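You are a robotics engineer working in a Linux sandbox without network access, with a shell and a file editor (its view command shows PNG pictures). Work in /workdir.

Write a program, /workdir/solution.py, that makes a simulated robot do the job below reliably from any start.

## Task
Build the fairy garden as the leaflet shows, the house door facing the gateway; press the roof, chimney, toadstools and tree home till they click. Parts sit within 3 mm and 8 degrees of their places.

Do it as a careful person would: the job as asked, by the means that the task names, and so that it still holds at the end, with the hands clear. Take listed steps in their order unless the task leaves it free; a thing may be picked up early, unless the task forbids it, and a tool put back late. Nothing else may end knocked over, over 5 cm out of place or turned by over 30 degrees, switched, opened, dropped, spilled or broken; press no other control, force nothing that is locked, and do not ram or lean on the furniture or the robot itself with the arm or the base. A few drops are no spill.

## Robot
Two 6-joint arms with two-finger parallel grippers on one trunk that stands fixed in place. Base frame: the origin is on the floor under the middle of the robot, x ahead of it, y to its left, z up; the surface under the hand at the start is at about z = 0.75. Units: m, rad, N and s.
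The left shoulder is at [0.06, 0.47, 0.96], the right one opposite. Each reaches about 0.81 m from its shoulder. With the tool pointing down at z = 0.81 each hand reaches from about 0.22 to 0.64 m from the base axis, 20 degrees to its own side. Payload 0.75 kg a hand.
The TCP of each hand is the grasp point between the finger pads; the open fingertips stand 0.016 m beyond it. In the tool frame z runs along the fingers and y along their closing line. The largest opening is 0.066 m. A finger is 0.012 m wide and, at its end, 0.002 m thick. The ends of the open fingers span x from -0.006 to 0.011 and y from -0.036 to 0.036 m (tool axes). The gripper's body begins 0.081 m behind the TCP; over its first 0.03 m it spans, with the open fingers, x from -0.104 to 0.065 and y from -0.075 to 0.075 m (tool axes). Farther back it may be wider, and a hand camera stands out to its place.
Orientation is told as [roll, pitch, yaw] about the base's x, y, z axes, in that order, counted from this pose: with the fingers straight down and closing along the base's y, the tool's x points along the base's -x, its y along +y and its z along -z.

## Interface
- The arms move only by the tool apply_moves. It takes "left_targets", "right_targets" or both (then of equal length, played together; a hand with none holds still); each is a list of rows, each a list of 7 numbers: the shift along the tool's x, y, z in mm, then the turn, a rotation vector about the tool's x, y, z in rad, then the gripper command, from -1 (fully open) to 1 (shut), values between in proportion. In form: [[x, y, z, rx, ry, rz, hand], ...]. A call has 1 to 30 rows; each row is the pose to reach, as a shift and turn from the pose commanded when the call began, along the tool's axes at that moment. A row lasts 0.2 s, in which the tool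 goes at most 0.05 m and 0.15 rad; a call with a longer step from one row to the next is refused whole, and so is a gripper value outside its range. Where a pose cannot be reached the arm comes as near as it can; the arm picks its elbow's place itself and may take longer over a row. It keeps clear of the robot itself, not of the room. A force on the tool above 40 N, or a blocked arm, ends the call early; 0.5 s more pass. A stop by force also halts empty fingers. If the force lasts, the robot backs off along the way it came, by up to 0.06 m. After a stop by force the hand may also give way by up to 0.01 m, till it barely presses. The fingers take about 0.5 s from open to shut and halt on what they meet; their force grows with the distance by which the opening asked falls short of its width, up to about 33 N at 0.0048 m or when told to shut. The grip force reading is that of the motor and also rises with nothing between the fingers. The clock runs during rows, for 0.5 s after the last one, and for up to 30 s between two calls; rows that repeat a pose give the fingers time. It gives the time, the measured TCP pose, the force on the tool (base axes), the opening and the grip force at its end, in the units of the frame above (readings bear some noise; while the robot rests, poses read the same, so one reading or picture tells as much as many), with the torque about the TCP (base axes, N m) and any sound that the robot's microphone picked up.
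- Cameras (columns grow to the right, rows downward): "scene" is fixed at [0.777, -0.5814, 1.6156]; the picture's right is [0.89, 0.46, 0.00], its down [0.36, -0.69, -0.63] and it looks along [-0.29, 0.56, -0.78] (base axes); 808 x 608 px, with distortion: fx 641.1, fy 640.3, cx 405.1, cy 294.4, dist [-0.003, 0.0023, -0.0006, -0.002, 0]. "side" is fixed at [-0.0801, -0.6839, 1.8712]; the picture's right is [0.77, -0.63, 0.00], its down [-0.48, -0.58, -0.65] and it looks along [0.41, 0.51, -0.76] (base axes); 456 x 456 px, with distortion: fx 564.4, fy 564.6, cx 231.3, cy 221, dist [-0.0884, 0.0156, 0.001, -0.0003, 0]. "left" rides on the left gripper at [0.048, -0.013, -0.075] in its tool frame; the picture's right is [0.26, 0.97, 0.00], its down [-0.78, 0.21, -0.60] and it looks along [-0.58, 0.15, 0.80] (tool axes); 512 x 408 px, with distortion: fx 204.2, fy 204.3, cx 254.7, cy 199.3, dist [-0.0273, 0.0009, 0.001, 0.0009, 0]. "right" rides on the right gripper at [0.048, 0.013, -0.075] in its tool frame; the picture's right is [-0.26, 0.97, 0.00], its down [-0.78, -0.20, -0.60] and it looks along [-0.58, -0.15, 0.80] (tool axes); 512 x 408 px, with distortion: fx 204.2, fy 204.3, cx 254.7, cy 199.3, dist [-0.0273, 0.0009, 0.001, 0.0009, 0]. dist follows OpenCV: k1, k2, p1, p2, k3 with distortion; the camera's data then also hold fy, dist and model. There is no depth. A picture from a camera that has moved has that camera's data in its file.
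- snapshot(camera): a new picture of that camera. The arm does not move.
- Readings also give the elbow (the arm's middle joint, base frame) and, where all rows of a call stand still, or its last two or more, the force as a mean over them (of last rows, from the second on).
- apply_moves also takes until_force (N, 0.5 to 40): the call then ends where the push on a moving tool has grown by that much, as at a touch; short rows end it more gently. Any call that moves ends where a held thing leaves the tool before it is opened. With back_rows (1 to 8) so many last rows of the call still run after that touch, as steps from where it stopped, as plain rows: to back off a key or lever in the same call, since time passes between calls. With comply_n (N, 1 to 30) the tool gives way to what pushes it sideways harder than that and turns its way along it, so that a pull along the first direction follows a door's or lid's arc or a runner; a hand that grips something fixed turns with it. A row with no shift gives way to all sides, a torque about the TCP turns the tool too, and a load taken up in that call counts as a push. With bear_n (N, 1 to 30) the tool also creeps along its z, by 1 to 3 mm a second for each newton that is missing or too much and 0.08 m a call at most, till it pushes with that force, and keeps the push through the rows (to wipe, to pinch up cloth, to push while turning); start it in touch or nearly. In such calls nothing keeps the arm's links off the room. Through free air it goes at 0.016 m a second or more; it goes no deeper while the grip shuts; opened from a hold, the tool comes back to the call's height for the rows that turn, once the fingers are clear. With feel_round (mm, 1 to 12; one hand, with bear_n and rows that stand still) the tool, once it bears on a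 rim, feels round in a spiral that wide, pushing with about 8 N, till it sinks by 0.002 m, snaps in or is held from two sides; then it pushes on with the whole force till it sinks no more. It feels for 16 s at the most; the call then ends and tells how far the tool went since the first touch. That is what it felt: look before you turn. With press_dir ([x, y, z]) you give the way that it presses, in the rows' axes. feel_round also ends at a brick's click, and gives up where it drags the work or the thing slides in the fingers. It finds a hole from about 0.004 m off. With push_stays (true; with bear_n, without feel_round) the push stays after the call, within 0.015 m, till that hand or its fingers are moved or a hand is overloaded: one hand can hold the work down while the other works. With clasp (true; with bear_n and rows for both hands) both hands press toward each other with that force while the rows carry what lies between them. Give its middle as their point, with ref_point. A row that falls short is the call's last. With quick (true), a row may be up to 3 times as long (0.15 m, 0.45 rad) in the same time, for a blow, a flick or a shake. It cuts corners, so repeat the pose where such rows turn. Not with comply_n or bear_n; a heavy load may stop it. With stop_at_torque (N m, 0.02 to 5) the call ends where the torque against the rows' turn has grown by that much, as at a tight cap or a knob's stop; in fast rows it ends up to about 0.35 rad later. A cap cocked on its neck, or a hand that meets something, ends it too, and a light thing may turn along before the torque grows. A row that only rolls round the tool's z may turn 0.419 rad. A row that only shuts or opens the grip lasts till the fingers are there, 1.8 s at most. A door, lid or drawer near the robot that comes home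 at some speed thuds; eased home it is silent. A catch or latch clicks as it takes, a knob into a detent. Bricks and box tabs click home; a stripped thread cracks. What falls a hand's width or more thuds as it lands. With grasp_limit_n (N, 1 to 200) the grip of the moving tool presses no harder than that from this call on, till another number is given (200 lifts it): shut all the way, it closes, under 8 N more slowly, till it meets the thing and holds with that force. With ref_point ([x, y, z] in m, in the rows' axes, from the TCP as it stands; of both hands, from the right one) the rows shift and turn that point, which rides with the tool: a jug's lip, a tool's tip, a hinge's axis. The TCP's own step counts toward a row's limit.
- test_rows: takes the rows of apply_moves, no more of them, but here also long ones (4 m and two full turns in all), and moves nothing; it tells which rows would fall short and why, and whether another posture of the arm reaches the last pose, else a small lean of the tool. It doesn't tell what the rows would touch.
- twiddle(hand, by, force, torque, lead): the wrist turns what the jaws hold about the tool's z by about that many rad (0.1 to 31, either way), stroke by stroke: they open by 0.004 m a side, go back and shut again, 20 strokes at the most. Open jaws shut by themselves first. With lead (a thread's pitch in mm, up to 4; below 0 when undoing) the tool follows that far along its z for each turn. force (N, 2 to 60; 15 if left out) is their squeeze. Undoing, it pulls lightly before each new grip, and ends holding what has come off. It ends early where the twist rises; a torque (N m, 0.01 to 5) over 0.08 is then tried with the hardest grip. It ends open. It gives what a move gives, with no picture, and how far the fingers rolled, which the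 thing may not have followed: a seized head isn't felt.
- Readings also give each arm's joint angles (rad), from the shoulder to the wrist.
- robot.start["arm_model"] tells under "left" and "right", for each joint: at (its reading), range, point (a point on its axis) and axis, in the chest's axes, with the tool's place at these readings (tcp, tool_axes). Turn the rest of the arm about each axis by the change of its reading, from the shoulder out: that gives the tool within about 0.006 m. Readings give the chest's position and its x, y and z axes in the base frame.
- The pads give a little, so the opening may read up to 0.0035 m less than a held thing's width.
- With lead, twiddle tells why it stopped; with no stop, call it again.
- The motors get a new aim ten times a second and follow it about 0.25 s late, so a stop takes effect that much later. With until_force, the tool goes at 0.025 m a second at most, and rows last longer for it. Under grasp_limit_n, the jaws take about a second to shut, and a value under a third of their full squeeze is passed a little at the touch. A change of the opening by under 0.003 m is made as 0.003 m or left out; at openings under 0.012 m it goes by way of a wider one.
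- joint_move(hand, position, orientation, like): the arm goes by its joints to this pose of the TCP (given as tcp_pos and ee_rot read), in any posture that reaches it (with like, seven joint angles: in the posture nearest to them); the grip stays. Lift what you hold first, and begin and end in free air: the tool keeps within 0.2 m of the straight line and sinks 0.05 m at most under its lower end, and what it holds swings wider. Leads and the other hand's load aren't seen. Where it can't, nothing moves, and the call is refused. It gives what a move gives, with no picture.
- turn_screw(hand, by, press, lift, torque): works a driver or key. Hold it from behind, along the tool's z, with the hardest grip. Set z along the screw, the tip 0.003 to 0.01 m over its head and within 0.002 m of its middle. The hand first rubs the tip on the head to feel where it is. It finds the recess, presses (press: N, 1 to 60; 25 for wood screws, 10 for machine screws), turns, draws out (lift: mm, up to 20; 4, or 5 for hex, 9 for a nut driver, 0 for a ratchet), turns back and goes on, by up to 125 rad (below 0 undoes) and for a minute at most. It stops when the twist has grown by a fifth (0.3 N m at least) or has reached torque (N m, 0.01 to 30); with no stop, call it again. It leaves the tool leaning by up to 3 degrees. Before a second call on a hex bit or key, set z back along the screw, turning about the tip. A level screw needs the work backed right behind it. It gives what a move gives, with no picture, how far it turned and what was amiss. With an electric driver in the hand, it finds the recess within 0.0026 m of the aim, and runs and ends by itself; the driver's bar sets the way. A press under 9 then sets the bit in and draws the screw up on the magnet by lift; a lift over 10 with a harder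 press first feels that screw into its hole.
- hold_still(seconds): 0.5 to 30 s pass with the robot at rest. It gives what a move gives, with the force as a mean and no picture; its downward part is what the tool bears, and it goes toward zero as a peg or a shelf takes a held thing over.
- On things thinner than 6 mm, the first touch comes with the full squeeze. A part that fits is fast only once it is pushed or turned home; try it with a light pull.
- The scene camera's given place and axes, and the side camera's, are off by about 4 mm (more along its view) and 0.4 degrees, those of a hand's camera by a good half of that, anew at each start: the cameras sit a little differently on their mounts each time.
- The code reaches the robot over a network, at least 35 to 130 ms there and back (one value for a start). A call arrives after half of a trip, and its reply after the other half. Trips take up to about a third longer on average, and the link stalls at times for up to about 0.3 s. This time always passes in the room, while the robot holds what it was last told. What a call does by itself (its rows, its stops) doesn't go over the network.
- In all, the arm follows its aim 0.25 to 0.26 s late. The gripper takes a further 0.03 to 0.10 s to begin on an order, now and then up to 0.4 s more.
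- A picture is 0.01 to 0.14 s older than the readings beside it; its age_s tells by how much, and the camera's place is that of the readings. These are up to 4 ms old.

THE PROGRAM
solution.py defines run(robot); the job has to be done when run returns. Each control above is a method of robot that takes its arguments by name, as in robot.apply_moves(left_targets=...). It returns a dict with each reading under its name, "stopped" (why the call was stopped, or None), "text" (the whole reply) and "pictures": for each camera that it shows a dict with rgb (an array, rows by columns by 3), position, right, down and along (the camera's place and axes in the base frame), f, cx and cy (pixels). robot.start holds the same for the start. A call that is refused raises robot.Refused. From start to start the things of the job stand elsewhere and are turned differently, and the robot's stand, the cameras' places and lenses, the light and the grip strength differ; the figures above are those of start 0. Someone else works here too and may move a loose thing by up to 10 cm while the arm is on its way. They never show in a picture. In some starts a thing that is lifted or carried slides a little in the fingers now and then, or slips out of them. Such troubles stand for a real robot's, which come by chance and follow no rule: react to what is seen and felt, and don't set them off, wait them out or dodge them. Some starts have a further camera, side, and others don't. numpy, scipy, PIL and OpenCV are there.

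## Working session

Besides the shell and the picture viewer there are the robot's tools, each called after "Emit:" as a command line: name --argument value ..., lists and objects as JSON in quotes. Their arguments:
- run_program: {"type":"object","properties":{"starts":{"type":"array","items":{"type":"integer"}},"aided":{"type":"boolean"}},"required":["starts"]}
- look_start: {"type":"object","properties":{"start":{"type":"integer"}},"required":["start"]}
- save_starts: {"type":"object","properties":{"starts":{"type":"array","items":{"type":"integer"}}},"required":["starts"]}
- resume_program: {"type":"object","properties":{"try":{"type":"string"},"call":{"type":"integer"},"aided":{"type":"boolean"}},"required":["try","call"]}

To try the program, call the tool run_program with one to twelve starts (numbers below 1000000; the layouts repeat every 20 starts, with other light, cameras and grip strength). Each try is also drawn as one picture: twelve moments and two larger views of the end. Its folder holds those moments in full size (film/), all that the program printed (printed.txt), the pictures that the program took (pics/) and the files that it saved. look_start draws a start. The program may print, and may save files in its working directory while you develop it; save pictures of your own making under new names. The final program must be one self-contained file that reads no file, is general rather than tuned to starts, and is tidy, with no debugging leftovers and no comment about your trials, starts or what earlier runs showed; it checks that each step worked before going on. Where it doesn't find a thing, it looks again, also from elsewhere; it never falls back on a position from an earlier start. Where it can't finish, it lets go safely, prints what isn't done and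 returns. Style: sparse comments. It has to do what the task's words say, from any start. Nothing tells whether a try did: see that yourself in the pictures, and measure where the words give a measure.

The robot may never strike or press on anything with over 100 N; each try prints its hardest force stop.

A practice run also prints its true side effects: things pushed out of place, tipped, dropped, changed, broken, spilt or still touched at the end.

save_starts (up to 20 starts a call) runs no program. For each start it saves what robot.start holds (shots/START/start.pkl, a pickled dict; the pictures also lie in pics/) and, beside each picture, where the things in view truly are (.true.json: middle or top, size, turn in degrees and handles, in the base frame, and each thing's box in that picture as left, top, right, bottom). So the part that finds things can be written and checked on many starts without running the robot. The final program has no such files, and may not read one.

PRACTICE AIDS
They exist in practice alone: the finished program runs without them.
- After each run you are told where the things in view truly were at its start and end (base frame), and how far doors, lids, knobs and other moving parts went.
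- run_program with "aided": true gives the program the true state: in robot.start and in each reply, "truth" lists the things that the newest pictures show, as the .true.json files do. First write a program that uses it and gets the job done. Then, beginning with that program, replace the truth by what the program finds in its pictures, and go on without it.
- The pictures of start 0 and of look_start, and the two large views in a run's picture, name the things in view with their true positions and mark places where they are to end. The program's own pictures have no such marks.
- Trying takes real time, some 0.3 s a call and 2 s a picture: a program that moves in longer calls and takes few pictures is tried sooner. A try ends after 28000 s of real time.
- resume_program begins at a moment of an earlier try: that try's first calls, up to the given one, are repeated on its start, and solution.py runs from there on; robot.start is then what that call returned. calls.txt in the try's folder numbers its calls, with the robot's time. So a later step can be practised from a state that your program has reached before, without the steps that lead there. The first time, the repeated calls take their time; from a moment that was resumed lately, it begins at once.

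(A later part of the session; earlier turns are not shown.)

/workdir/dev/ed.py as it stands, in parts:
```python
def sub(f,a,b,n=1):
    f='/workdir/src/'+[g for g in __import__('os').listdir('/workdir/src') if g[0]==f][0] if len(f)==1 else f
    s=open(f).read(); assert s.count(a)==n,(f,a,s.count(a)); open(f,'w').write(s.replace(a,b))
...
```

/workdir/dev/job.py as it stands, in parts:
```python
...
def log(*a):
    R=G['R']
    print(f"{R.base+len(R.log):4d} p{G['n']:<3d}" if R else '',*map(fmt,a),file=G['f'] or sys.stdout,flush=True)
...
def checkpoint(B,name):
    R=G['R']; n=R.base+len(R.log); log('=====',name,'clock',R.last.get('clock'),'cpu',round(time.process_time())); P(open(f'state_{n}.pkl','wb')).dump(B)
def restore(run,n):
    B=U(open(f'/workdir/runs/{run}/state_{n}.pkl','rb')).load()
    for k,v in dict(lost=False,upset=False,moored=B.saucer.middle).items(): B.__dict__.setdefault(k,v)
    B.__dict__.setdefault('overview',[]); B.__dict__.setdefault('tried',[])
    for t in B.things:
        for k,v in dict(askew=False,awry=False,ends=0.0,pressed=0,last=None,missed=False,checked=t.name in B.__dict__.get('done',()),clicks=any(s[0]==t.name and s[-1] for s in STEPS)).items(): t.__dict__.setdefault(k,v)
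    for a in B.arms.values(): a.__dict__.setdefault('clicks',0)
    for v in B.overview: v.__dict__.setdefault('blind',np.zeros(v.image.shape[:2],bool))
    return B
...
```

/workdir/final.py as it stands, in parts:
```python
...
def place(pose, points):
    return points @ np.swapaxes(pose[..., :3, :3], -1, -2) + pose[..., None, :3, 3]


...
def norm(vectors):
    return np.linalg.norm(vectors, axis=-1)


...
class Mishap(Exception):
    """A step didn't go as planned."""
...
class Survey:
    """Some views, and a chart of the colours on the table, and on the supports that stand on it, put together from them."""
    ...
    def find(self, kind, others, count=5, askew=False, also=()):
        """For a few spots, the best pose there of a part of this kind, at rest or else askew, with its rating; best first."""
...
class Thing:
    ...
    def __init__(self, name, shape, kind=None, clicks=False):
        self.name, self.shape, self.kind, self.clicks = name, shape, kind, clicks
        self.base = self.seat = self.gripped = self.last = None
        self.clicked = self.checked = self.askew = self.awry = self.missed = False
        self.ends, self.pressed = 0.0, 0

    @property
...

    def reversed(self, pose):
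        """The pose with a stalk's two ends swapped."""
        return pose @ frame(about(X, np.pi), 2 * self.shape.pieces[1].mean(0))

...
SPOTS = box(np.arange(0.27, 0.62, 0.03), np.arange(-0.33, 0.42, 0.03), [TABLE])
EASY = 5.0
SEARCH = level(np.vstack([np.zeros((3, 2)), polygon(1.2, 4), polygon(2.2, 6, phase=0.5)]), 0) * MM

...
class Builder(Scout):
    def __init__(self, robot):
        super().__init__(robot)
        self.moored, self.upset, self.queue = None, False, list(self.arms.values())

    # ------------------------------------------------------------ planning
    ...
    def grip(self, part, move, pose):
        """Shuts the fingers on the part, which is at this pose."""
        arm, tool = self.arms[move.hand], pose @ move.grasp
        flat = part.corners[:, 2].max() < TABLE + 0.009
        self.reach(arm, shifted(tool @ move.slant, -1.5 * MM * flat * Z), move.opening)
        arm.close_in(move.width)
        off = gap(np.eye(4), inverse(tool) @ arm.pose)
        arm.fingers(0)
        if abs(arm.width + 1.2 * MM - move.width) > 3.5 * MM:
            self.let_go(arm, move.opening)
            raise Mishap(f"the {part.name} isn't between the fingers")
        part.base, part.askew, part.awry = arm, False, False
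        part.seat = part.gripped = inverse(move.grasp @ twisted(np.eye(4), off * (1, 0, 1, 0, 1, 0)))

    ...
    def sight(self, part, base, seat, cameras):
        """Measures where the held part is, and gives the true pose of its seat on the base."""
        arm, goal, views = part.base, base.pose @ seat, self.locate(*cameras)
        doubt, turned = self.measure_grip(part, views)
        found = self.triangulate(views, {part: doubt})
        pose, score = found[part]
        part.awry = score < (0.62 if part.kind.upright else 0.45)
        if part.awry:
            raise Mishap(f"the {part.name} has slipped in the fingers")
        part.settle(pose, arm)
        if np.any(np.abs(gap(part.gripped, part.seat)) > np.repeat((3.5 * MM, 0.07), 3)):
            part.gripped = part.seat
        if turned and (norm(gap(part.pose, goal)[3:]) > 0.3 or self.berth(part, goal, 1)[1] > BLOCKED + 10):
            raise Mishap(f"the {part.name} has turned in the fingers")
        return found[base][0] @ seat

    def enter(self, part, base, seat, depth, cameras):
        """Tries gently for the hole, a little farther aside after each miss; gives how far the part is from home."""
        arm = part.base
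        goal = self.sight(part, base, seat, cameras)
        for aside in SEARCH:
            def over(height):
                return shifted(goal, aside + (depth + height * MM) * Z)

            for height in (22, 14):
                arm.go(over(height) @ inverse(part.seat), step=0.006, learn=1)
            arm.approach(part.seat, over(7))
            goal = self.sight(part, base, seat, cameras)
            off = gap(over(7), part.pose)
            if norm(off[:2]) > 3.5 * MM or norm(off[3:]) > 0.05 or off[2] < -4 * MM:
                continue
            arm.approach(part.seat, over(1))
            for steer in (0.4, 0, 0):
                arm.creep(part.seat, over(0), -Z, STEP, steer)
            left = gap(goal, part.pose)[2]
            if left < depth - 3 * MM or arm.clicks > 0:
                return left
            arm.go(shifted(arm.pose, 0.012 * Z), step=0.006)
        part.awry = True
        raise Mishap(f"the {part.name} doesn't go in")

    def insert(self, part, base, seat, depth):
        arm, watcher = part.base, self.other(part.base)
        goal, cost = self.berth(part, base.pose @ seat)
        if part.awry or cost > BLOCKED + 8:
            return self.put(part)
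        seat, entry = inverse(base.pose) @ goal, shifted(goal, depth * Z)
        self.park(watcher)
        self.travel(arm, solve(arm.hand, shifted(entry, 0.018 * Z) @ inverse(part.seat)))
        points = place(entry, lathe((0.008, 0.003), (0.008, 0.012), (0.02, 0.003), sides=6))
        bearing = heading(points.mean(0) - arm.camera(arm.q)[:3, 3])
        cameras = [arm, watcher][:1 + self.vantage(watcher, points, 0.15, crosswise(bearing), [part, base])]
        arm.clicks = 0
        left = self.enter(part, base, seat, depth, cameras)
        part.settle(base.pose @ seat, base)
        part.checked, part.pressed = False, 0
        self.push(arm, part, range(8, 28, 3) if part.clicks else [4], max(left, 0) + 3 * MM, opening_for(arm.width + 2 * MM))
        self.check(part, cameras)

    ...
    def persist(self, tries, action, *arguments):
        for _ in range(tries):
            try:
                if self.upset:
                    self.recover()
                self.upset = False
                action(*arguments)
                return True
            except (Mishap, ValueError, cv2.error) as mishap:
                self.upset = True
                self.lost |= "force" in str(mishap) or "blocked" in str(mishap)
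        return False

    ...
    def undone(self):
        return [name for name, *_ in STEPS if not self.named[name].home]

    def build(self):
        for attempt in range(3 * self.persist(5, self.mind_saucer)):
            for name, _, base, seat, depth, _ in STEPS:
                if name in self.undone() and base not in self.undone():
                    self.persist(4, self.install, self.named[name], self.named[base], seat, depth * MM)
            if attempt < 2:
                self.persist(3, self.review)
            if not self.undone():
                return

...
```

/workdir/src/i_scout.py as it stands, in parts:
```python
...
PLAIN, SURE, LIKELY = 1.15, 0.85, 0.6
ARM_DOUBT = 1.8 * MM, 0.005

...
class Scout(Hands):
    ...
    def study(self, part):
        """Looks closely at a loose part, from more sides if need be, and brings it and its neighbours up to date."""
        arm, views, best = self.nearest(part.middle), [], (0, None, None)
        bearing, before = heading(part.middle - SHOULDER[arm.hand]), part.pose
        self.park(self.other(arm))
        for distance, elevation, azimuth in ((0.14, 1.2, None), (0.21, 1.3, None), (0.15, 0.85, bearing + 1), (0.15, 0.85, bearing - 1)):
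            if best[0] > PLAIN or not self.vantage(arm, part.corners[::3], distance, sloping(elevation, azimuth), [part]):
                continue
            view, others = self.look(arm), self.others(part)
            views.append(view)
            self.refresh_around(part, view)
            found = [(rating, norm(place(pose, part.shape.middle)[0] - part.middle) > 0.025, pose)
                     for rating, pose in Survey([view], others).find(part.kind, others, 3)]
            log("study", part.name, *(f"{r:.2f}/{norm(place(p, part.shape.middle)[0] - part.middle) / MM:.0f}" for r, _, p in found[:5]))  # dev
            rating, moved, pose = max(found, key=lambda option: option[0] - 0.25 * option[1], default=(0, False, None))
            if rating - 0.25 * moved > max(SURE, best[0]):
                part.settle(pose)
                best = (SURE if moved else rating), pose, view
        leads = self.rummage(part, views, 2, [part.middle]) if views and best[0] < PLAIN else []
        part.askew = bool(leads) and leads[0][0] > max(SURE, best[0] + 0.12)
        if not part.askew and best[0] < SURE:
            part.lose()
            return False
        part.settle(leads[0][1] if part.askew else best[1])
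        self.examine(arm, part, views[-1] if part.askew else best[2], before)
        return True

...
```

```bash
cd /workdir; cat src/e_arm.py
```

```text
# ---------------------------------------------------------------- arms

SAG = np.array([0, 2.7, 3.3, 12, 3, 0]) / 1000
PLAY = np.array([4.5, 11.5, 8, 3, 3, 3]) / 1000
STEP = 3 * MM
STIFFNESS = np.array([72, 230, 235, 37, 68, 11])
# one standard deviation of the joints' zero, their give under gravity, and the camera's mounting
FLAWS = np.r_[0.03, 0.01, 0.01, 0.05, 0.03, 0.05, 1e-5, 0.001, 0.001, 0.004, 0.004, 0.003, [0.002] * 3, [0.004] * 3]


class Mishap(Exception):
    """A step didn't go as planned."""


class Slip(Mishap):
    """The robot has felt a thing leave its fingers."""


class Short(Mishap):
    """The robot has kept the arm from going all the way."""


class Arm:
    """One arm: keeps track of the commanded pose, and makes up for the joints' zero, sag and friction."""

    def __init__(self, robot, hand):
        self.robot, self.hand = robot, hand
        self.flaws, self.bias, self.way, self.grip = np.zeros(len(FLAWS)), np.zeros(6), np.zeros(6), -1.0
        self.clicks = 0
        self.note(robot.start)
        self.command = forward(hand, self.q)
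        self.mount = inverse(self.command) @ camera_pose(robot.start["pictures"][hand])

    def note(self, reply):
        hand, heard = self.hand, str(reply.get("heard"))
        self.clicks += heard.count("snap") + heard.count("click") - heard.count("pop")
        q = np.delete(reply[hand + "_joint angles"], 2) * ((-1, 1, 1, -1, 1, -1) if hand == "left" else 1)
        rot = Rotation.from_euler("xyz", reply[hand + "_ee_rot"]).as_matrix()
        weight = np.array([3.5] * 3 + [0.6] * 3)
        slope = jacobian(hand, q) * weight[:, None]
        off = gap(forward(hand, q), frame(rot @ DOWN, reply[hand + "_tcp_pos"])) * weight
        self.q = q + np.linalg.solve(slope.T @ slope + np.eye(6), slope.T @ off)
        self.width, self.force = reply[hand + "_width"], np.array(reply[hand + "_wrist_force"])

    def error(self, q, flaws=None):
        flaws, bias = (self.flaws, self.bias) if flaws is None else (flaws, 0)
        return bias + flaws[:6] + flaws[6:12] * weight_load(self.hand, q)

    def camera(self, q, flaws=None):
        mount = twisted(self.mount, (self.flaws if flaws is None else flaws)[12:])
        return forward(self.hand, q + self.error(q, flaws)) @ mount

    def correct(self, change):
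        """Takes note that, about here, the tool truly is at change @ pose."""
        slope = jacobian(self.hand, self.joints)
        self.bias = self.bias + np.linalg.solve(slope, gap(self.pose, change @ self.pose))

    @property
    def joints(self):
        return self.q + self.error(self.q)

    @property
    def pose(self):
        return forward(self.hand, self.joints)

    def send(self, poses, **options):
        """Commands these poses, with more rows between those that lie too far apart."""
        if not np.all(np.isfinite(poses)):
            raise Mishap("out of reach")
        rows = []
        for before, pose in zip([self.command, *poses], poses):
            change = gap(before, pose)
            count = int(max(norm(change[:3]) / 0.048, norm(change[3:]) / 0.145)) + 1
            rows += [twisted(before, change * (k + 1) / count) for k in range(count)]
        for batch in (np.array(rows[k:k + 30]) for k in range(0, len(rows), 30)):
            steps = inverse(self.command) @ batch
            targets = np.column_stack([steps[:, :3, 3] / MM, rotvec(steps[:, :3, :3]), np.full(len(steps), self.grip)])
            try:
                reply = self.robot.apply_moves(**{self.hand + "_targets": targets.tolist()}, **options)
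            except self.robot.Refused as refusal:
                raise Mishap(str(refusal)) from refusal
            self.note(reply)
            self.command = batch[-1]
            short = np.array(re.findall(r"short by ([\d.]+) m and ([\d.]+) rad", reply["text"]), float).reshape(-1, 2)
            if reply["stopped"] or np.any(short > (0.008, 0.06)):
                self.way = np.zeros(6)
                self.command = self.order(self.q)
                if not reply["stopped"]:
                    raise Short("a move fell short")
                raise (Slip if "left the tool" in reply["stopped"] else Mishap)(reply["stopped"])

    def order(self, q):
        return forward(self.hand, q - SAG * weight_load(self.hand, q) + PLAY * self.way)

    def follow(self, path, learn=0.6, ease=(0.5, 0.8, 0.94, 1), forces=np.zeros((1, 3))):
        """Moves through these true joint angles, leaning on with the forces, which are spread over the rows.

        In free air, learn tells how far the result corrects the command."""
        if not np.all(np.isfinite(path)):
            raise Mishap("out of reach")
        goals = np.vstack([self.q, path - self.error(path - self.error(path))])
        goals = np.vstack([goals[:-1], goals[-2] + np.outer(ease, goals[-1] - goals[-2])])
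        give, poses = forces @ jacobian(self.hand, self.q)[:3] / STIFFNESS, []
        for k, (before, goal) in enumerate(zip(goals, goals[1:])):
            self.way = np.clip(self.way + (goal - before) / 0.0005, -1, 1)
            poses.append(self.order(goal + give[min(k, len(give) - 1)]))
        self.send(poses)
        self.command = twisted(self.command, learn * gap(self.command, self.order(self.q)))

    def relax(self):
        """Stays put, and leans on things no harder than the joints' friction does."""
        with suppress(Slip, Short):
            self.send([twisted(self.command, gap(self.command, self.order(self.q)) / 2), self.order(self.q)])

    def between(self, start, end, speed=1.0):
        """Joint angles at an even pace from start to end."""
        if not np.all(np.isfinite(end)):
            raise Mishap("out of reach")
        ends = forward(self.hand, start + np.linspace(0, 1, 9)[:, None] * (end - start))
        steps = np.array([gap(a, b) for a, b in zip(ends, ends[1:])])
        count = int(8 * max(norm(steps[:, :3]).max() / 0.036, norm(steps[:, 3:]).max() / 0.115) / speed) + 1
        return start + np.arange(1, count + 1)[:, None] / count * (end - start)

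    def line(self, start, end, step=0.025):
        change = gap(start, end)
        count = int(max(norm(change[:3]) / step, norm(change[3:]) / 0.1)) + 1
        return solve(self.hand, np.array([twisted(start, change * (k + 1) / count) for k in range(count)]))

    def go(self, pose, step=0.025, **options):
        self.follow(self.line(self.pose, pose, step), **options)

    def swing(self, pose):
        self.follow(self.between(self.joints, solve(self.hand, pose)))

    def creep(self, held, goal, way, step, steer=0.7):
        """One short step along the way; the wrist, which has little friction, steers the held frame toward the goal."""
        pose = self.pose
        now, wrist = (pose @ held)[:3, 3], place(pose, -PALM * Z)[0]
        off, lever = goal[:3, 3] - now, now - wrist
        swing = steer * np.cross(lever, off - way * (off @ lever) / (way @ lever)) / (lever @ lever)
        change = np.linalg.solve(jacobian(self.hand, self.joints), np.r_[way * step + np.cross(swing, pose[:3, 3] - wrist), swing])
        orders = solve(self.hand, self.command) + change
        orders[0] = self.q[0] + change[0] + PLAY[0] * np.clip(change[0] / 0.001, -1, 1)
        self.send([forward(self.hand, orders)])

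    def approach(self, held, goal, way=-Z):
        """Creeps along the way till the held frame is at the goal."""
        def left():
            return (goal - self.pose @ held)[:3, 3] @ way

        count = max(1, round(left() / STEP))
        for k in range(count):
            self.creep(held, goal, way, min(left() / (count - k), 1.4 * STEP), 0.5 if k else 0.8)

    def press(self, forces, most):
        """Presses down harder and harder, till a click is heard or the hand has sunk by most."""
        start = self.pose[2, 3]
        for force in forces:
            if self.clicks > 0 or start - self.pose[2, 3] > most:
                break
            self.follow(self.joints[None], learn=0, ease=(1, 1, 1), forces=np.outer((0.85, 1), -force * Z))
            log("  press", force, (start - self.pose[2, 3]) / MM, self.force, self.clicks)  # dev

    def open(self, width):
        """Sets the opening that the next moves carry."""
        self.grip = float(np.clip(1 - 2 * width / OPEN, -1, 1))

    def fingers(self, width):
        """A light touch can pass for a slip; here the opening that results is the better witness."""
        self.open(width)
        with suppress(Slip):
            self.send([self.command])

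    def close_in(self, width):
        """Narrows the fingers by small steps till they touch a thing this wide; a blow would wedge or fling it."""
        for opening in width + np.array([6, 2.5, -1]) * MM:
            if opening < self.width - 3 * MM:
                self.fingers(opening)

    def screens(self):
        pose = self.pose
        return [(FINGER, pose @ frame(np.diag([1.0, side, 1]), side * self.width / 2 * Y)) for side in (1, -1)] + [(BODY, pose)]


def camera_spread(view, pose, shift, turning):
    """A thing's apparent motion when the camera is that far off."""
    return spread(shift, turning, view.pose[:3, 3] - pose[:3, 3])


def calibrate(arms, sightings, marks):
    """Fits both arms' flaws and the landmarks' poses to sightings (hand, readings, landmark, camera in its frame, weight)."""
    count = len(FLAWS)

    def unpack(x):
        moves = x[2 * count:].reshape(-1, 3) * (0.01, 0.01, 0.05)
        return x[:2 * count].reshape(2, count) * FLAWS, np.array(
            [twisted(pose, np.r_[dx, dy, 0, 0, 0, yaw]) for pose, (dx, dy, yaw) in zip(marks, moves)])

    groups = [[np.array(column) for column in zip(*(s[1:] for s in sightings if s[0] == hand))] for hand in HANDS]

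    def misfit(x):
        flaws, poses = unpack(x)
        out = [x]
        for hand, flaw, group in zip(HANDS, flaws, groups):
            if group:
                q, mark, seen, weight = group
                off = seen @ inverse(arms[hand].camera(q, flaw)) @ poses[mark]
                out.append(np.einsum("nij,nj->ni", weight, np.c_[off[:, :3, 3], rotvec(off[:, :3, :3])]).ravel())
        return np.concatenate(out)

    start = np.concatenate([arms[hand].flaws / FLAWS for hand in HANDS] + [np.zeros(3 * len(marks))])
    result = least_squares(misfit, start, loss="soft_l1", f_scale=3, max_nfev=8)
    flaws, poses = unpack(result.x)
    for hand, flaw in zip(HANDS, flaws):
        arms[hand].flaws = flaw
    return list(poses)


def sighting_weight(view, fit):
    """Turns a landmark's misfit, in its own frame, into standard deviations."""
    slack = camera_spread(view, fit.pose, 0.0002, 0.001)
    info = fit.info + np.diag([1e2] * 3 + [1.0] * 3)
    return np.linalg.cholesky(np.linalg.inv(np.linalg.inv(info) + slack @ slack.T)).T @ np.kron(np.eye(2), fit.pose[:3, :3])
```

```bash
cd /workdir/dev; grep -n "awry" ../src/*.py; python - <<'E'
from ed import *
sub('i','''            found = [(rating, norm(place(pose, part.shape.middle)[0] - part.middle) > 0.025, pose)
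                     for rating, pose in Survey([view], others).find(part.kind, others, 3)]
            log("study", part.name, *(f"{r:.2f}/{norm(place(p, part.shape.middle)[0] - part.middle) / MM:.0f}" for r, _, p in found[:5]))  # dev
''','''            found = [(rating, part.away(pose) > 0.025, pose)
                     for rating, pose in Survey([view], others).find(part.kind, others, 3) if part.away(pose) < NEARBY]
            log("study", part.name, *(f"{r:.2f}/{part.away(p) / MM:.0f}" for r, _, p in found[:5]))  # dev
''')
sub('i','''        part.askew = bool(leads) and leads[0][0]''','''        leads = [(rating, pose) for rating, pose in leads if part.away(pose) < NEARBY]
        part.askew = bool(leads) and leads[0][0]''')
sub('i','''ARM_DOUBT = ''','''NEARBY = 0.13
ARM_DOUBT = ''')
sub('h','''    def reversed(self, pose):''','''    def away(self, pose):
        return norm(place(pose, self.shape.middle)[0] - self.middle)

    def reversed(self, pose):''')
sub('h','''        self.clicked = self.checked = self.askew = self.awry = self.missed = False
        self.ends, self.pressed = 0.0, 0
''','''        self.clicked = self.checked = self.askew = self.missed = False
        self.ends, self.pressed, self.trust = 0.0, 0, 0
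''')
sub('j','part.base, part.askew, part.awry = arm, False, False','part.base, part.askew, part.trust = arm, False, 2')
sub('j','''        part.awry = score < (0.62 if part.kind.upright else 0.45)
        if part.awry:
            raise''','''        if score < (0.62 if part.kind.upright else 0.45):
            part.trust = 0
            raise''')
sub('j','''BLOCKED + 10):
            raise Mishap(f"the {part.name} has turned''','''BLOCKED + 10):
            part.trust -= 1
            raise Mishap(f"the {part.name} has turned''')
sub('j','''        part.awry = True
        raise''','''        part.trust = 0
        raise''')
sub('j','''        if part.awry or cost''','''        if part.trust < 1 or cost''')
sub('j','''        self.moored, self.upset, self.queue = None, False, list(self.arms.values())
''','''        self.moored, self.upset, self.mishaps, self.queue = None, False, 0, list(self.arms.values())
''')
sub('j','''                self.upset = True
''','''                self.upset, self.mishaps = True, self.mishaps + 1
''')
sub('j','''                if name in self.undone() and base not in self.undone():
                    checkpoint(self, name)  # dev
                    self.persist(4, self.install''','''                if name in self.undone() and base not in self.undone() and self.mishaps < PATIENCE:
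                    checkpoint(self, name)  # dev
                    self.persist(8, self.install''')
sub('j','''EASY = 5.0
''','''EASY, PATIENCE = 5.0, 60
''')
sub('job.py'.replace('job.py','/workdir/dev/job.py'),"dict(lost=False,upset=False,moored=B.saucer.middle)","dict(lost=False,upset=False,moored=B.saucer.middle,mishaps=0,queue=list(B.arms.values()))")
sub('/workdir/dev/job.py',"dict(askew=False,awry=False,","dict(askew=False,trust=2,")
E
grep -n "awry" ../src/*.py; cat ../src/f_room.py
```

```text
../src/h_job.py:11:        self.clicked = self.checked = self.askew = self.awry = self.missed = False
../src/j_build.py:162:        part.base, part.askew, part.awry = arm, False, False
../src/j_build.py:319:        part.awry = score < (0.62 if part.kind.upright else 0.45)
../src/j_build.py:320:        if part.awry:
../src/j_build.py:354:        part.awry = True
../src/j_build.py:360:        if part.awry or cost > BLOCKED + 8:


# ---------------------------------------------------------------- planning

ORIGIN, CELLS, MARGINS = np.array([0.0, -0.85]), (1000, 1600), np.array([1, 4, 9])
FURNITURE = [box((0, 0.183), (-0.85, 0.75), [TABLE + 0.085]), box((0, 1), (0.6, 0.75), [2]), box((0.88, 1), (-0.85, 0.75), [2])]
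# joint, sign, where it begins to be awkward, where it gives out, the cost there
JOINT_LIMITS = np.array([(1, 1, 1.0, 1.21, 1.2), (2, -1, -1.0, -0.52, 1), (2, 1, 2.4, 2.75, 1), (3, 1, 1.2, 2.4, 1), (3, -1, 1.2, 2.4, 1),
                         (4, -1, -0.75, -0.15, 1.8), (4, -1, -0.33, -0.15, 14), (4, 1, 1.95, 2.14, 1), (5, 1, 1.7, 2.9, 1),
                         (5, -1, 1.7, 2.9, 1)])
BLOCKED, BACK = 20.0, 0.04
PARKED = {hand: solve(hand, pointing([0.3, side * 0.36, 0.98], -side * 0.4, 0.1)) for hand, side in zip(HANDS, (1, -1))}


def strain(q):
    """How awkward a posture is, by the joints' limits and the wrist's nearness to the trunk; infinite where it can't be had."""
    joint, sign, soft, hard, worst = JOINT_LIMITS.T
    reach = UPPER * np.sin(q[..., 1:2] + BEND) + FORE * np.sin(q[..., 1:2] + q[..., 2:3])
    trunk = np.hypot(SHOULDER["left"][0] + reach * np.cos(q[..., :1]), SHOULDER["left"][1] - reach * np.sin(np.abs(q[..., :1])))
    share = np.concatenate([(q[..., joint.astype(int)] * sign - soft) / (hard - soft), (0.19 - trunk) / 0.055], -1)
    share = np.nan_to_num(share, nan=2)
    return np.sum(np.where(share < 1, np.r_[worst, 1] * np.maximum(share, 0) ** 2 + 50 * np.maximum(share - 0.9, 0), np.inf), -1)


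def bulk(hand, q, opening, load=np.zeros((0, 3)), every=1):
    """Points over the forearm, the gripper and its load."""
    points, _, tool = links(hand, q)
    spine = points[..., 2:3, :] + np.linspace(0, 1, 8)[:, None] * (points[..., 3:4, :] - points[..., 2:3, :])
    return np.concatenate([place(tool, np.vstack([skin(opening)[::every], load])),
                           *(spine + 0.033 * way for way in (X, -X, Y, -Y, -Z))], -2)


class Room:
    """Height maps in mm of convex solids, widened by each of the margins; and the tool's poses that have been tried."""

    def __init__(self, solids, tried=()):
        self.tried = np.reshape(tried, (-1, 4, 4))
        maps = [np.zeros(CELLS, np.int16) for _ in MARGINS]
        for solid in sorted([*solids, *FURNITURE], key=lambda points: points[:, 2].max()):
            hull = cv2.convexHull(np.round((solid[:, :2] - ORIGIN) / MM).astype(np.int32)[:, ::-1].copy())
            top = max(round((solid[:, 2].max() - TABLE) / MM), 0)
            for heights, margin in zip(maps, MARGINS):
                cv2.fillConvexPoly(heights, hull, top)
                cv2.polylines(heights, [hull], True, top, int(2 * margin))
        self.maps = cv2.merge(maps)

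    def sunk(self, points):
        """How many mm the points lie under the surface, for each margin."""
        row, column = (np.clip((points[..., k] - ORIGIN[k]) / MM + 0.5, 0, CELLS[k] - 1).astype(int) for k in range(2))
        return self.maps[row, column] - ((points[..., 2:] - TABLE) / MM).astype(np.float32)

    def crowding(self, tools, openings):
        care = np.clip(-SKIN[:, 2:] / 0.04, 0, 1) * MARGINS
        sunk = self.sunk(place(tools, skin(openings))) + care.astype(np.float32)
        tight, near, far = sunk.max(-2).T
        blocked = BLOCKED + tight + 0.2 * np.sum(sunk[..., 0] > 1, -1)
        return np.where(tight > 1, blocked, 0) + np.clip(near / 4, 0, 1) + 0.4 * np.clip(far / 4, 0, 1)

    def staleness(self, tools):
        """What was tried on the same spot and left the work undone is better done another way."""
        apart = np.sum((tools[:, None] - self.tried) ** 2 / np.array([0.2, 0.2, 0.2, 0.0003]), (2, 3))
        return 2.5 * np.exp(-apart).sum(1)


def opening_for(width):
    return np.minimum(width + 13 * MM, OPEN)


def backed(tools, by):
    return tools @ frame(pos=-by * Z)


def tool_costs(hand, tools, openings, room):
    """For each of the tool's poses, the cost of coming along the fingers and leaving upward, or the reverse."""
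    costs = np.full(tools.shape[:-2], np.inf)
    upright = (np.abs(tools[..., 2, 1]) < 0.48) & (tools[..., 2, 2] < -0.4)
    tools, openings = tools[upright], np.broadcast_to(openings, costs.shape)[upright]
    cost = np.max([strain(solve(hand, spot)) for spot in (tools, backed(tools, BACK), shifted(tools, 0.025 * Z))], 0)
    cost += 0.8 * np.arccos(np.clip(-tools[:, 2, 2], -1, 1)) ** 2 + 4 * np.abs(tools[:, 2, 1])
    able = np.flatnonzero(cost < np.inf)
    for chunk in np.array_split(able, len(able) // 200 + 1) if len(able) else ():
        cost[chunk] += room.crowding(tools[chunk], openings[chunk]) + room.staleness(tools[chunk])
    costs[upright] = cost
    return costs


def grasp_costs(hand, kind, pose, room):
    grasps, widths, shallow = kind.grasps
    return tool_costs(hand, pose @ grasps, opening_for(widths), room) + shallow / 2


class Move:
    """A hand's grasp of a part; the tool comes to it off by the slant.

    The part then goes to its place, or to one of the spots, or to the meeting: its pose there and the other hand's move."""

    def __init__(self, cost, hand=None, grasp=None, width=0.0, opening=None, slant=np.eye(4)):
        self.cost, self.hand, self.grasp, self.width, self.slant = cost, hand, grasp, width, slant
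        self.opening = opening or opening_for(width)
        self.spots = self.meeting = None


def plain_move(hand, kind, taking, leaving):
    """The best grasp, given the grasps' costs where the part is taken and where it is left."""
    total = taking + (leaving.min(0) if kind.even else leaving)
    turn_index, variant = np.unravel_index(total.argmin(), total.shape)
    grasps, widths, _ = kind.grasps
    return Move(total.min(), hand, grasps[turn_index, variant], widths[variant])


def wedged_move(hand, kind, pose, taking, room):
    """For a part that lies hard against something: searches round the plain grasps, with less opening."""
    random, count = np.random.default_rng(0), 1500
    grasps, widths, _ = kind.grasps
    options = np.argwhere(taking <= min(np.sort(taking, None)[:400].max(), 1e6))
    if not len(options):
        return Move(np.inf)
    options, knobs = options[random.integers(len(options), size=count)], np.zeros((count, 7))
    for scatter in (0.8, 0.4, 0.25, 0.15):
        knobs = np.clip(knobs + scatter * random.normal(size=knobs.shape), -1, 1)
        plain, width = grasps[tuple(options.T)], widths[options[:, 1]]
        opening = np.minimum(width + (9 + 4 * knobs[:, 6]) * MM, OPEN)
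        shift = np.c_[3.5 * MM * knobs[:, 0], ((opening - width) / 2 - 1.5 * MM) * knobs[:, 1], MM * (knobs[:, 2] - 1)]
        slant = frame(turn(0.14 * knobs[:, 3:6]), shift + 0.011 * Z) @ frame(pos=-0.011 * Z)
        costs = tool_costs(hand, pose @ plain @ slant, opening, room) + 0.3 * np.sum(knobs[:, :6] ** 2, 1) - 0.3 * knobs[:, 6]
        best = np.argsort(costs)[np.arange(count) % 20]
        options, knobs = options[best], knobs[best]
    return Move(costs[best[0]], hand, plain[best[0]], width[best[0]], opening[best[0]], slant[best[0]])


def apart(tools, widths, other_widths):
    """Whether grippers at these poses, told in another gripper's axes, keep clear of it while both open and shut."""
    points = place(tools, skin(widths + 6 * MM))
    aside = np.abs(points[..., 1]) - other_widths[:, None] / 2
    folded = np.stack([points[..., 0], aside - np.clip(aside - MM, 0, 7 * MM), points[..., 2]], -1)
    return np.array([max(FINGER.depth(a).max() + 3 * MM, BODY.depth(b).max() + 10 * MM) < 0 for a, b in zip(folded, points)], bool)


def passing_move(hands, kind, taking, leaving, room):
    """For a part that has to be turned over: the first hand takes it, and the second takes it over in the air."""
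    random, count = np.random.default_rng(0), 12000
    grasps, widths, _ = kind.grasps
    costs = np.array([taking, np.broadcast_to(leaving.min(0) if kind.even else leaving, leaving.shape)]).reshape(2, -1)
    grasps, widths = grasps.reshape(-1, 4, 4), np.tile(widths, len(grasps))
    pairs = np.array([random.choice(np.flatnonzero(each <= each.min() + 2), count) for each in costs])
    pairs = pairs[:, np.sum(grasps[pairs[0], :3, 2] * grasps[pairs[1], :3, 2], 1) < 0.05][:, :400]
    for a, b in ((0, 1), (1, 0)):
        pairs = pairs[:, apart(inverse(grasps[pairs[a]]) @ grasps[pairs[b]], widths[pairs[b]], widths[pairs[a]])]
    if not pairs.size:
        return Move(np.inf)
    # the first tool's x, y, z, azimuth, tilt and roll
    middle, extent = np.array([0.45, 0, 0.97, 0, 0.9, 0]), np.array([0.15, 0.25, 0.09, 3.2, 0.9, 3.2])
    pairs, knobs = pairs[:, random.integers(pairs.shape[1], size=count)], random.uniform(-1, 1, (count, 6))
    for scatter in (0, 0.2, 0.1, 0.05):
        knobs = np.clip(knobs + scatter * random.normal(size=knobs.shape), -1, 1)
        values = middle + knobs * extent
        poses = pointing(values[:, :3], *values[:, 3:].T) @ inverse(grasps[pairs[0]])
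        total = 0.3 * knobs[:, 2] + 3 * (room.sunk(values[:, None, :3] * (1, 1, 0) + level(polygon(0.04, 6), TABLE))[..., 2] > 0).mean(1)
        for hand, each, chosen in zip(hands, costs, pairs):
            tools = poses @ grasps[chosen]
            total += each[chosen] + np.maximum(strain(solve(hand, tools)), strain(solve(hand, backed(tools, 0.06))))
            total += np.clip(room.sunk(place(tools, skin(OPEN)[::25]))[..., 2].max(1) + 30, 0, None)
        best = np.argsort(total)[np.arange(count // 3) % 40]
        pairs, knobs = pairs[:, best], knobs[best]
    give, take = (Move(total.min(), hand, grasps[k], widths[k]) for hand, k in zip(hands, pairs[:, 0]))
    give.meeting = poses[best[0]], take
    return give


def raking(shape, pose, room):
    """Where the fingertips get lowest behind a part, to draw it the way that is clearest: cost, hand, tool's pose, way."""
    random, count = np.random.default_rng(0), 8000
    corners, middle, ways = place(pose, shape.corners), place(pose, shape.middle)[0], level(polygon(1, 24), 0)
    swept = corners * (1, 1, 0) + (TABLE + 0.005) * Z + np.array([6, 12, 20, 30])[:, None, None, None] * MM * ways[:, None]
    outward = unit(middle - SHOULDER["left" if middle[1] > 0 else "right"])
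    way = ways[np.argmin((room.sunk(swept) > 0).mean((0, 2, 3)) + 0.01 * ways @ outward)]
    tips = middle * (1, 1, 0) - np.outer(random.uniform(0, ((middle - corners) @ way).max() + 0.008, count), way)
    tips[:, 2] = random.uniform(TABLE + 0.004, corners[:, 2].max(), count)
    turned = pointing(tips, random.uniform(0, 2 * np.pi, count), random.uniform(-0.9, 0.9, count))
    tools = turned @ frame(about(X, random.uniform(-0.3, 0.3, count))) @ frame(pos=(-PAD, 0, -TIP))
    points = place(inverse(pose) @ tools, skin(0)[SKIN[:, 2] > -0.005])
    tools = tools[np.array([shape.depth(each).max() for each in points]) < 1.5 * MM]
    costs = np.array([tool_costs(hand, tools, 0, room) + strain(solve(hand, shifted(tools, 0.02 * way + 0.03 * Z))) for hand in HANDS])
    height = place(tools, skin(0))[..., 2].min(1) - corners[:, 2].max()
    hand, best = np.unravel_index(np.argmin(costs + 1500 * height), costs.shape)
    return costs[hand, best], HANDS[hand], tools[best], way


def raised(hand, q, by):
    """The tool that much higher, leaning outward as far as the reach demands."""
    _, axes, tool = links(hand, q)
    options = solve(hand, frame(about(axes[1], -np.arange(0, 0.7, 0.07)) @ tool[:3, :3], tool[:3, 3] + by * Z))
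    able = options[strain(options) < max(1.5, strain(q) + 0.1)]
    return able[0] if len(able) else q - by / 0.5 * np.eye(6)[1]


def route(arm, goal, room, neighbour, load):
    """Joint angles that lead up, across and down to the goal, as low as keeps clear of the room and the other arm.

    The risk, which comes first, sums by how many mm the margins are infringed along the way."""
    hand, best = arm.hand, (np.inf, None, None)
    ends, outward = np.array([arm.joints, goal]), np.eye(6)[0] * (0.3 if hand == "left" else -0.3)
    lowest = bulk(hand, ends, arm.width, load)[..., 2].min(-1) - TABLE
    for detour, height in product(range(4), (0, 0.05, 0.075, 0.1, 0.13, 0.17, 0.22)):
        up, down = (raised(hand, q, height - low) if height > low + 0.005 else q for q, low in zip(ends, lowest))
        stops = [ends[0], up, *([], [down + outward], [up + outward], [PARKED[hand]])[detour], down, goal]
        legs, risk = [], 0.0
        for k, (start, end) in enumerate(zip(stops, stops[1:])):
            if norm(end - start) > 1e-6:
                legs.append(arm.between(start, end))
                points = bulk(hand, np.linspace(start, end, 2 * len(legs[-1]) + 1)[1:], arm.width, load, 2)
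                sunk = room.sunk(points).max(1)
                risk += np.clip(sunk[:, 2] + 15 if 0 < k < len(stops) - 2 else sunk[:, 0], 0, 20).sum()
                near = np.maximum(0.028 - neighbour.query(points[:, ::3], distance_upper_bound=0.028)[0].min(1), 0)
                risk += np.sum((near / 0.003) ** 2)
        path = np.vstack(legs or [goal])
        best = min(best, (risk + 0.3 * len(path), risk, path), key=lambda option: option[0])
        if risk == 0:
            break
    return best[1:]
```

```bash
cd /workdir; cat dev/drops.py; echo ------; cat solution.py; echo -----; cat dev/sm.py; cat dev/assemble.py; cat dev/src.py; grep -h JUDGE runs/034_*/dev.txt runs/035_*/dev.txt | cut -c1-260
```

```text
from job import *
def step(B,name,tries=4):
    st=[s for s in STEPS if s[0]==name][0]; checkpoint(B,name); return B.persist(tries,B.install,B.named[name],B.named[st[2]],st[3],st[4]*MM)
def topple(B,name,tilt):
    """lays the part down in a bad way, as a drop might"""
    p=B.named[name]; checkpoint(B,'topple '+name); B.mind_saucer()
    poses=list(B.spots(p,B.room(p),resting(p.shape,tipped(tilt))))
    if p.kind in (FENCE,GATEWAY):
        st=[s for s in STEPS if s[0]==name][0]; B.take(p,B.saucer.pose@st[3]); a=p.base
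        pose=frame(about(X,0.5)@p.pose[:3,:3],poses[0][:3,3]+0.04*Z); B.travel(a,solve(a.hand,pose@inverse(p.seat)))
        a.fingers(OPEN); p.lose(); B.upset=True; return
    goal=poses[0]
    for _ in range(3):
        B.take(p,goal)
        if p.base: break
    B.put(p,poses); p.lose(); B.upset=True
def scenario(B,k):
    B.begin(); B.persist(5,B.mind_saucer)
    if k==0:
        step(B,'fence 1'); B.persist(1,topple,B,'fence 2',90); step(B,'fence 2'); B.persist(1,topple,B,'gateway',90); step(B,'gateway')
    if k==1:
        step(B,'tall stalk'); B.persist(1,topple,B,'red cap',180); step(B,'red cap'); step(B,'flower pot')
    if k==2:
        step(B,'house'); B.persist(1,topple,B,'roof',135); step(B,'roof')
    B.end()
def chancy(B,chance,seed,most=99):
    """opens the fingers at a random point of some carries"""
    rng=np.random.default_rng(seed); old=Arm.follow; left=[most]
    def follow(self,path,**k):
        if B.held(self) and len(path)>=5 and not k and left[0]>0 and rng.random()<chance:
            left[0]-=1; n=rng.integers(2,len(path)); old(self,path[:n],learn=0); w=self.width; self.fingers(w+0.012); self.fingers(0)
            log('DROP',B.held(self)[0].name,self.pose[:3,3]/MM); raise Slip('dropped on purpose')
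        return old(self,path,**k)
    Arm.follow=follow
def spoil(B,degrees):
    B.begin(); B.persist(5,B.mind_saucer)
    for n in ('house','roof','chimney'): step(B,n)
    B.persist(2,B.twist,B.named['roof'],np.radians(degrees)); B.persist(3,B.review); step(B,'house'); B.persist(3,B.review); B.end()
def fences(B,seed,names=('fence 1','fence 2','fence 3','gateway'),chance=0.45,most=3):
    B.begin(); B.persist(5,B.mind_saucer); chancy(B,chance,seed,most)
    for n in names: step(B,n)
    for n in names:
        if not B.named[n].home: step(B,n)
    B.end()
------
import os; os.environ['OMP_NUM_THREADS']=os.environ['OPENBLAS_NUM_THREADS']='1'
import sys; sys.path.insert(0,'/workdir/dev')
from job import *
def clash(B,seed):
    rnd=np.random.default_rng(seed); L,R=B.arms['left'],B.arms['right']
    up=lambda h,q:shifted(forward(h,np.array(q)),[-0.02,-0.08,0.06])
    l0,l1,r=up('left',[-0.501,0.654,1.689,-1.026,1.154,-0.929]),up('left',[-0.791,0.565,1.56,-0.213,1.037,-1.716]),up('right',[0.901,0.869,0.764,0.269,1.346,-1.019])
    r=shifted(r,np.r_[rnd.uniform(-0.015,0.005,2),0]); done=[]
    def act():
        if done: return
        done.append(1)
        if seed%3:
            L.swing(l0); R.swing(r); L.go(shifted(l1,[0,-0.03,0]),step=0.006)
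        else:
            L.swing(l1); R.swing(shifted(r,[0,-0.08,0])); R.go(shifted(r,[0,0.04,0]),step=0.006)
    if seed%2: B.queue.reverse()
    ok=B.persist(4,act); log('CLASH',seed%3,ok,*(norm(a.joints-PARKED[a.hand]) for a in (L,R)))
def run(robot):
    seed=int(abs(robot.start['left_tcp_pos'][0])*1e4+robot.start['pictures']['left']['f']*100)
    main(robot,lambda B:(B.begin(),clash(B,seed),B.build(),B.end()))
-----
# summary of runs: sm.py prefix
import sys,glob,re
for d in sorted(glob.glob(f'/workdir/runs/{sys.argv[1]}*')):
    L=open(d+'/dev.txt').read().split('\n'); out=[]; cur=None
    for l in L:
        t=l[10:].strip()
        if t.startswith('====='): cur=[t[6:t.index(' clock')].replace(' stone','').replace('three-sided','tri').replace('flower ',''),0,'']; out.append(cur)
        elif cur is None: cur=['begin',0,'']; out.append(cur)
        if t.startswith('in ['): cur[1]+=1
        if t.startswith('put '): cur[2]+='p'
        if t.startswith('meet'): cur[2]+='H'
        if t.startswith('rake'): cur[2]+='r'
        if t.startswith('DROP'): cur[2]+=f' DROP@{l[:4].strip()}'
        if t.startswith('again'): cur[2]+='a'
        if t.startswith('left False') and cur[0].split()[-1] in('roof','chimney','stalk','cap','tree'): cur[2]+='!'
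        if t.startswith('MISHAP') and 'purpose' not in t: cur[2]+=f' <{l[:4].strip()} {t[7:50]}>'
        if t.startswith('CRASH'): cur[2]+=' CRASH '+[x for x in L if 'Error' in x][-1][:80]
        if t.startswith('JUDGE'): cur[2]+=' | '+t[6:].replace(' | undone []','')
        if t.startswith('doubted [\''): cur[2]+=' '+t
        if t.startswith('END'): cur[2]+=' | '+t[4:]
    print(d.split('/')[-1],', '.join(f'{a}{" "+str(n) if n!=1 else ""}{" "+s if s else ""}' for a,n,s in out if n!=1 or s).replace('review 0','').replace('the ',''))
import glob,re
out=''.join(open(f).read() for f in sorted(glob.glob('/workdir/src/[a-z]_*.py')))
out='\n'.join(l for l in out.split('\n') if not l.rstrip().endswith('# dev'))
open('/workdir/final.py','w').write(out); compile(out,'final','exec'); print(len(out.split('\n')),'lines; longest',max(map(len,out.split('\n'))))
import glob,sys,pickle,os,time
def source(upto='z'): return ''.join(open(f).read() for f in sorted(glob.glob('/workdir/src/[a-z]_*.py')) if os.path.basename(f)[0]<=upto)
for _f in sorted(glob.glob('/workdir/src/[a-z]_*.py')): exec(compile(open(_f).read(),_f,'exec'))
np.set_printoptions(precision=2,suppress=True,linewidth=200)
def load(n): return pickle.load(open(f'/workdir/runs/{n}/log.pkl','rb'))
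def save(n,im,k=1):
    im=np.clip(im,0,255).astype(np.uint8)
    if k!=1: im=cv2.resize(im,None,fx=k,fy=k,interpolation=cv2.INTER_CUBIC)
    cv2.imwrite(f'/workdir/v/{n}.png',im[...,::-1])
def grid(ims,n):
    ims=list(ims)
    while len(ims)%n: ims.append(ims[0]*0)
    return np.vstack([np.hstack(ims[i:i+n]) for i in range(0,len(ims),n)])
def overlay(view,items,size=400,half=None,at=None,text='',others=(),flip=True,gain=True,dots=True):
    out=[view.outline(s,p,others,s.detail)[0] for s,p in items]; A=np.vstack(out) if out else np.zeros((0,2))
    if at is None: at=(A.min(0)+A.max(0))/2 if len(A) else np.array(view.image.shape[1::-1])/2
    if half is None: half=max(16,np.abs(A-at).max()*1.25) if len(A) else 250
    k=size/(2*half)*(-1 if flip else 1); M=np.array([[k,0,size/2-k*at[0]],[0,k,size/2-k*at[1]]])
    im=cv2.warpAffine(view.image,M,(size,size),flags=cv2.INTER_CUBIC)
    if gain: im=np.clip(im/np.percentile(im,99).clip(20),0,1)**0.8*255
    im=np.ascontiguousarray(np.clip(im,0,255).astype(np.uint8))
    for P,c in zip(out,[(0,255,255),(255,0,255),(255,255,0),(0,0,255)]*9):
        for p in (P@M[:,:2].T+M[:,2])*dots: cv2.circle(im,(int(p[0]*16),int(p[1]*16)),14,c,-1,16,4)
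    cv2.putText(im,text,(3,13),0,0.42,(0,0,0),3,16); cv2.putText(im,text,(3,13),0,0.42,(255,255,255),1,16)
    return im
def read_pose(r,h): return frame(Rotation.from_euler('xyz',r[h+'_ee_rot']).as_matrix()@DOWN,r[h+'_tcp_pos'])
import json
def picture(run,name):
    p=json.load(open(f'/workdir/runs/{run}/pics/{name}.json')); p['rgb']=cv2.imread(f'/workdir/runs/{run}/pics/{name}.png')[...,::-1]; return p
def pics(run): return sorted((os.path.basename(f)[:-4] for f in glob.glob(f'/workdir/runs/{run}/pics/*.png')),key=lambda n:int(n.split('_')[0]))
def shot(run,n): return picture(run,[k for k in pics(run) if k[:3]!='000'][n-1])
def plot(sets,xr,yr,title='',size=250,step=(5,5)):
    im=np.full((size,size,3),255,np.uint8); f=lambda x,y:(int((x-xr[0])/(xr[1]-xr[0])*size),int(size-(y-yr[0])/(yr[1]-yr[0])*size))
    for x in np.arange(np.ceil(xr[0]/step[0])*step[0],xr[1],step[0]): cv2.line(im,f(x,yr[0]),f(x,yr[1]),(120,)*3 if abs(x)<1e-9 else (220,)*3)
    for y in np.arange(np.ceil(yr[0]/step[1])*step[1],yr[1],step[1]): cv2.line(im,f(xr[0],y),f(xr[1],y),(120,)*3 if abs(y)<1e-9 else (220,)*3)
    for (xs,ys),c in zip(sets,[(220,0,0),(0,150,0),(0,0,255),(200,0,200),(0,0,0)]*3):
        for x,y in zip(xs,ys): cv2.circle(im,f(x,y),2,c,-1,16)
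    cv2.putText(im,title,(3,13),0,0.42,(0,0,0),1,16); cv2.rectangle(im,(0,0),(size-1,size-1),(0,0,0)); return im
1272 p338 JUDGE BAD fence 1 [ 8. -2.] dz 8 tilt 0 yaw 41; fence 2 [-23. -55.] dz 8 tilt 0 yaw 41; fence 3 [151. -10.] dz 8 tilt 0 yaw 41; gateway [-341.  320.] dz -10 tilt 0 yaw -4 | undone ['fence 1', 'fence 2', 'fence 3', 'gateway']
1243 p245 JUDGE OK | undone []
  78 p19  JUDGE BAD round stone [479. -96.] dz -21 tilt 0 yaw 116; square stone [355.  -1.] dz -21 tilt 0 yaw -54; three-sided stone [ 252. -148.] dz -21 tilt 0 yaw 22; house [290.  80.] dz -21 tilt 0 yaw -80; roof [401.  63.] dz -69 tilt 0 yaw 46; chimney [-1
1346 p288 JUDGE BAD house [-0.  0.] dz 0 tilt 0 yaw -1 | undone ['house']
 968 p192 JUDGE OK | undone []
1116 p223 JUDGE BAD gateway [1. 0.] dz 0 tilt 0 yaw -179 | undone []
1102 p227 JUDGE OK | undone []
1249 p275 JUDGE BAD tall stalk [ -99. -227.] dz -41 tilt 90 yaw -61; red cap [283. -26.] dz -70 tilt 0 yaw 152 | undone ['tall stalk', 'red cap']
1161 p230 JUDGE OK | undone []
1022 p208 JUDGE OK | undone []
1072 p216 JUDGE OK | undone []
1269 p254 JUDGE BAD fence 1 [30. 51.] dz 0 tilt 0 yaw 76 | undone ['fence 1']
 321 p95  JUDGE BAD round stone [-130.  166.] dz -21 tilt 0 yaw 113; square stone [  47. -131.] dz -21 tilt 0 yaw 50; three-sided stone [ 35. 387.] dz -21 tilt 0 yaw 85; house [-231.  205.] dz -21 tilt 0 yaw -103; roof [-189.    1.] dz -64 tilt 28 yaw -114; ch
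 420 p104 JUDGE BAD round stone [248.  32.] dz -21 tilt 0 yaw -82; square stone [420. 123.] dz -21 tilt 0 yaw -28; three-sided stone [168.  74.] dz -21 tilt 0 yaw 153; house [457. -52.] dz -21 tilt 0 yaw 146; roof [244. 186.] dz -66 tilt 22 yaw 88; chimney [-1
 364 p98  JUDGE BAD round stone [-89. 408.] dz -21 tilt 0 yaw 74; square stone [-329.  301.] dz -21 tilt 0 yaw 16; three-sided stone [-235.  187.] dz -21 tilt 0 yaw 110; house [-272.  299.] dz -21 tilt 0 yaw 75; roof [-85. 214.] dz -69 tilt 0 yaw 109; chimney 
 479 p113 JUDGE BAD round stone [442. 120.] dz -21 tilt 0 yaw 86; square stone [425. 255.] dz -21 tilt 0 yaw -18; three-sided stone [200. 121.] dz -21 tilt 0 yaw -159; house [339. 175.] dz -21 tilt 0 yaw 130; roof [320.  28.] dz -69 tilt 0 yaw -92; chimney [-1
 400 p93  JUDGE BAD round stone [264.  43.] dz -21 tilt 0 yaw -72; square stone [136. 181.] dz -21 tilt 0 yaw 87; three-sided stone [244. 240.] dz -21 tilt 0 yaw 113; house [328. 322.] dz -21 tilt 0 yaw 45; roof [223. 264.] dz -69 tilt 0 yaw -68; chimney [-421
 333 p73  JUDGE BAD round stone [343. 377.] dz -21 tilt 0 yaw 110; square stone [272. 105.] dz -21 tilt 0 yaw -166; three-sided stone [159. 109.] dz -21 tilt 0 yaw 25; house [288. 207.] dz -21 tilt 0 yaw 4; roof [182. 236.] dz -64 tilt 26 yaw -136; chimney [-2
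 475 p115 JUDGE BAD round stone [238.  11.] dz -21 tilt 0 yaw -59; square stone [167. 125.] dz -21 tilt 0 yaw -29; three-sided stone [345. 300.] dz -21 tilt 0 yaw -31; house [261. 347.] dz -21 tilt 0 yaw 86; roof [269. 154.] dz -60 tilt 0 yaw 36; chimney [-379
 360 p82  JUDGE BAD round stone [374.  55.] dz -21 tilt 0 yaw -63; square stone [352. 169.] dz -21 tilt 0 yaw 24; three-sided stone [122. 175.] dz -21 tilt 0 yaw 107; tall stalk [-407.  -93.] dz -42 tilt 90 yaw -131; short stalk [-315.   25.] dz -33 tilt 90 ya
 496 p113 JUDGE BAD round stone [222. -92.] dz -21 tilt 0 yaw -58; square stone [302. 241.] dz -21 tilt 0 yaw -54; three-sided stone [271. 169.] dz -21 tilt 0 yaw 159; house [456.  65.] dz -21 tilt 0 yaw 178; roof [207. 243.] dz -65 tilt 23 yaw 176; chimney [-
 396 p95  JUDGE BAD round stone [354. -75.] dz -21 tilt 0 yaw 58; square stone [163. -40.] dz -21 tilt 0 yaw -18; three-sided stone [-228.   26.] dz -21 tilt 0 yaw -81; tall stalk [228.  21.] dz -42 tilt 90 yaw -65; short stalk [-399.  -14.] dz -33 tilt 90 yaw
 495 p109 JUDGE BAD round stone [445. 126.] dz -21 tilt 0 yaw 115; square stone [322. 223.] dz -21 tilt 0 yaw -55; three-sided stone [216.  78.] dz -21 tilt 0 yaw 21; house [260. 305.] dz -21 tilt 0 yaw -81; roof [371. 286.] dz -69 tilt 0 yaw 45; chimney [-166
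 348 p76  JUDGE BAD round stone [249. 209.] dz -21 tilt 0 yaw -141; square stone [-203.  -10.] dz -21 tilt 0 yaw -139; three-sided stone [244.  52.] dz -21 tilt 0 yaw -121; house [253.  74.] dz -21 tilt 0 yaw 18; roof [349. 206.] dz -69 tilt 0 yaw -23; chimney
```

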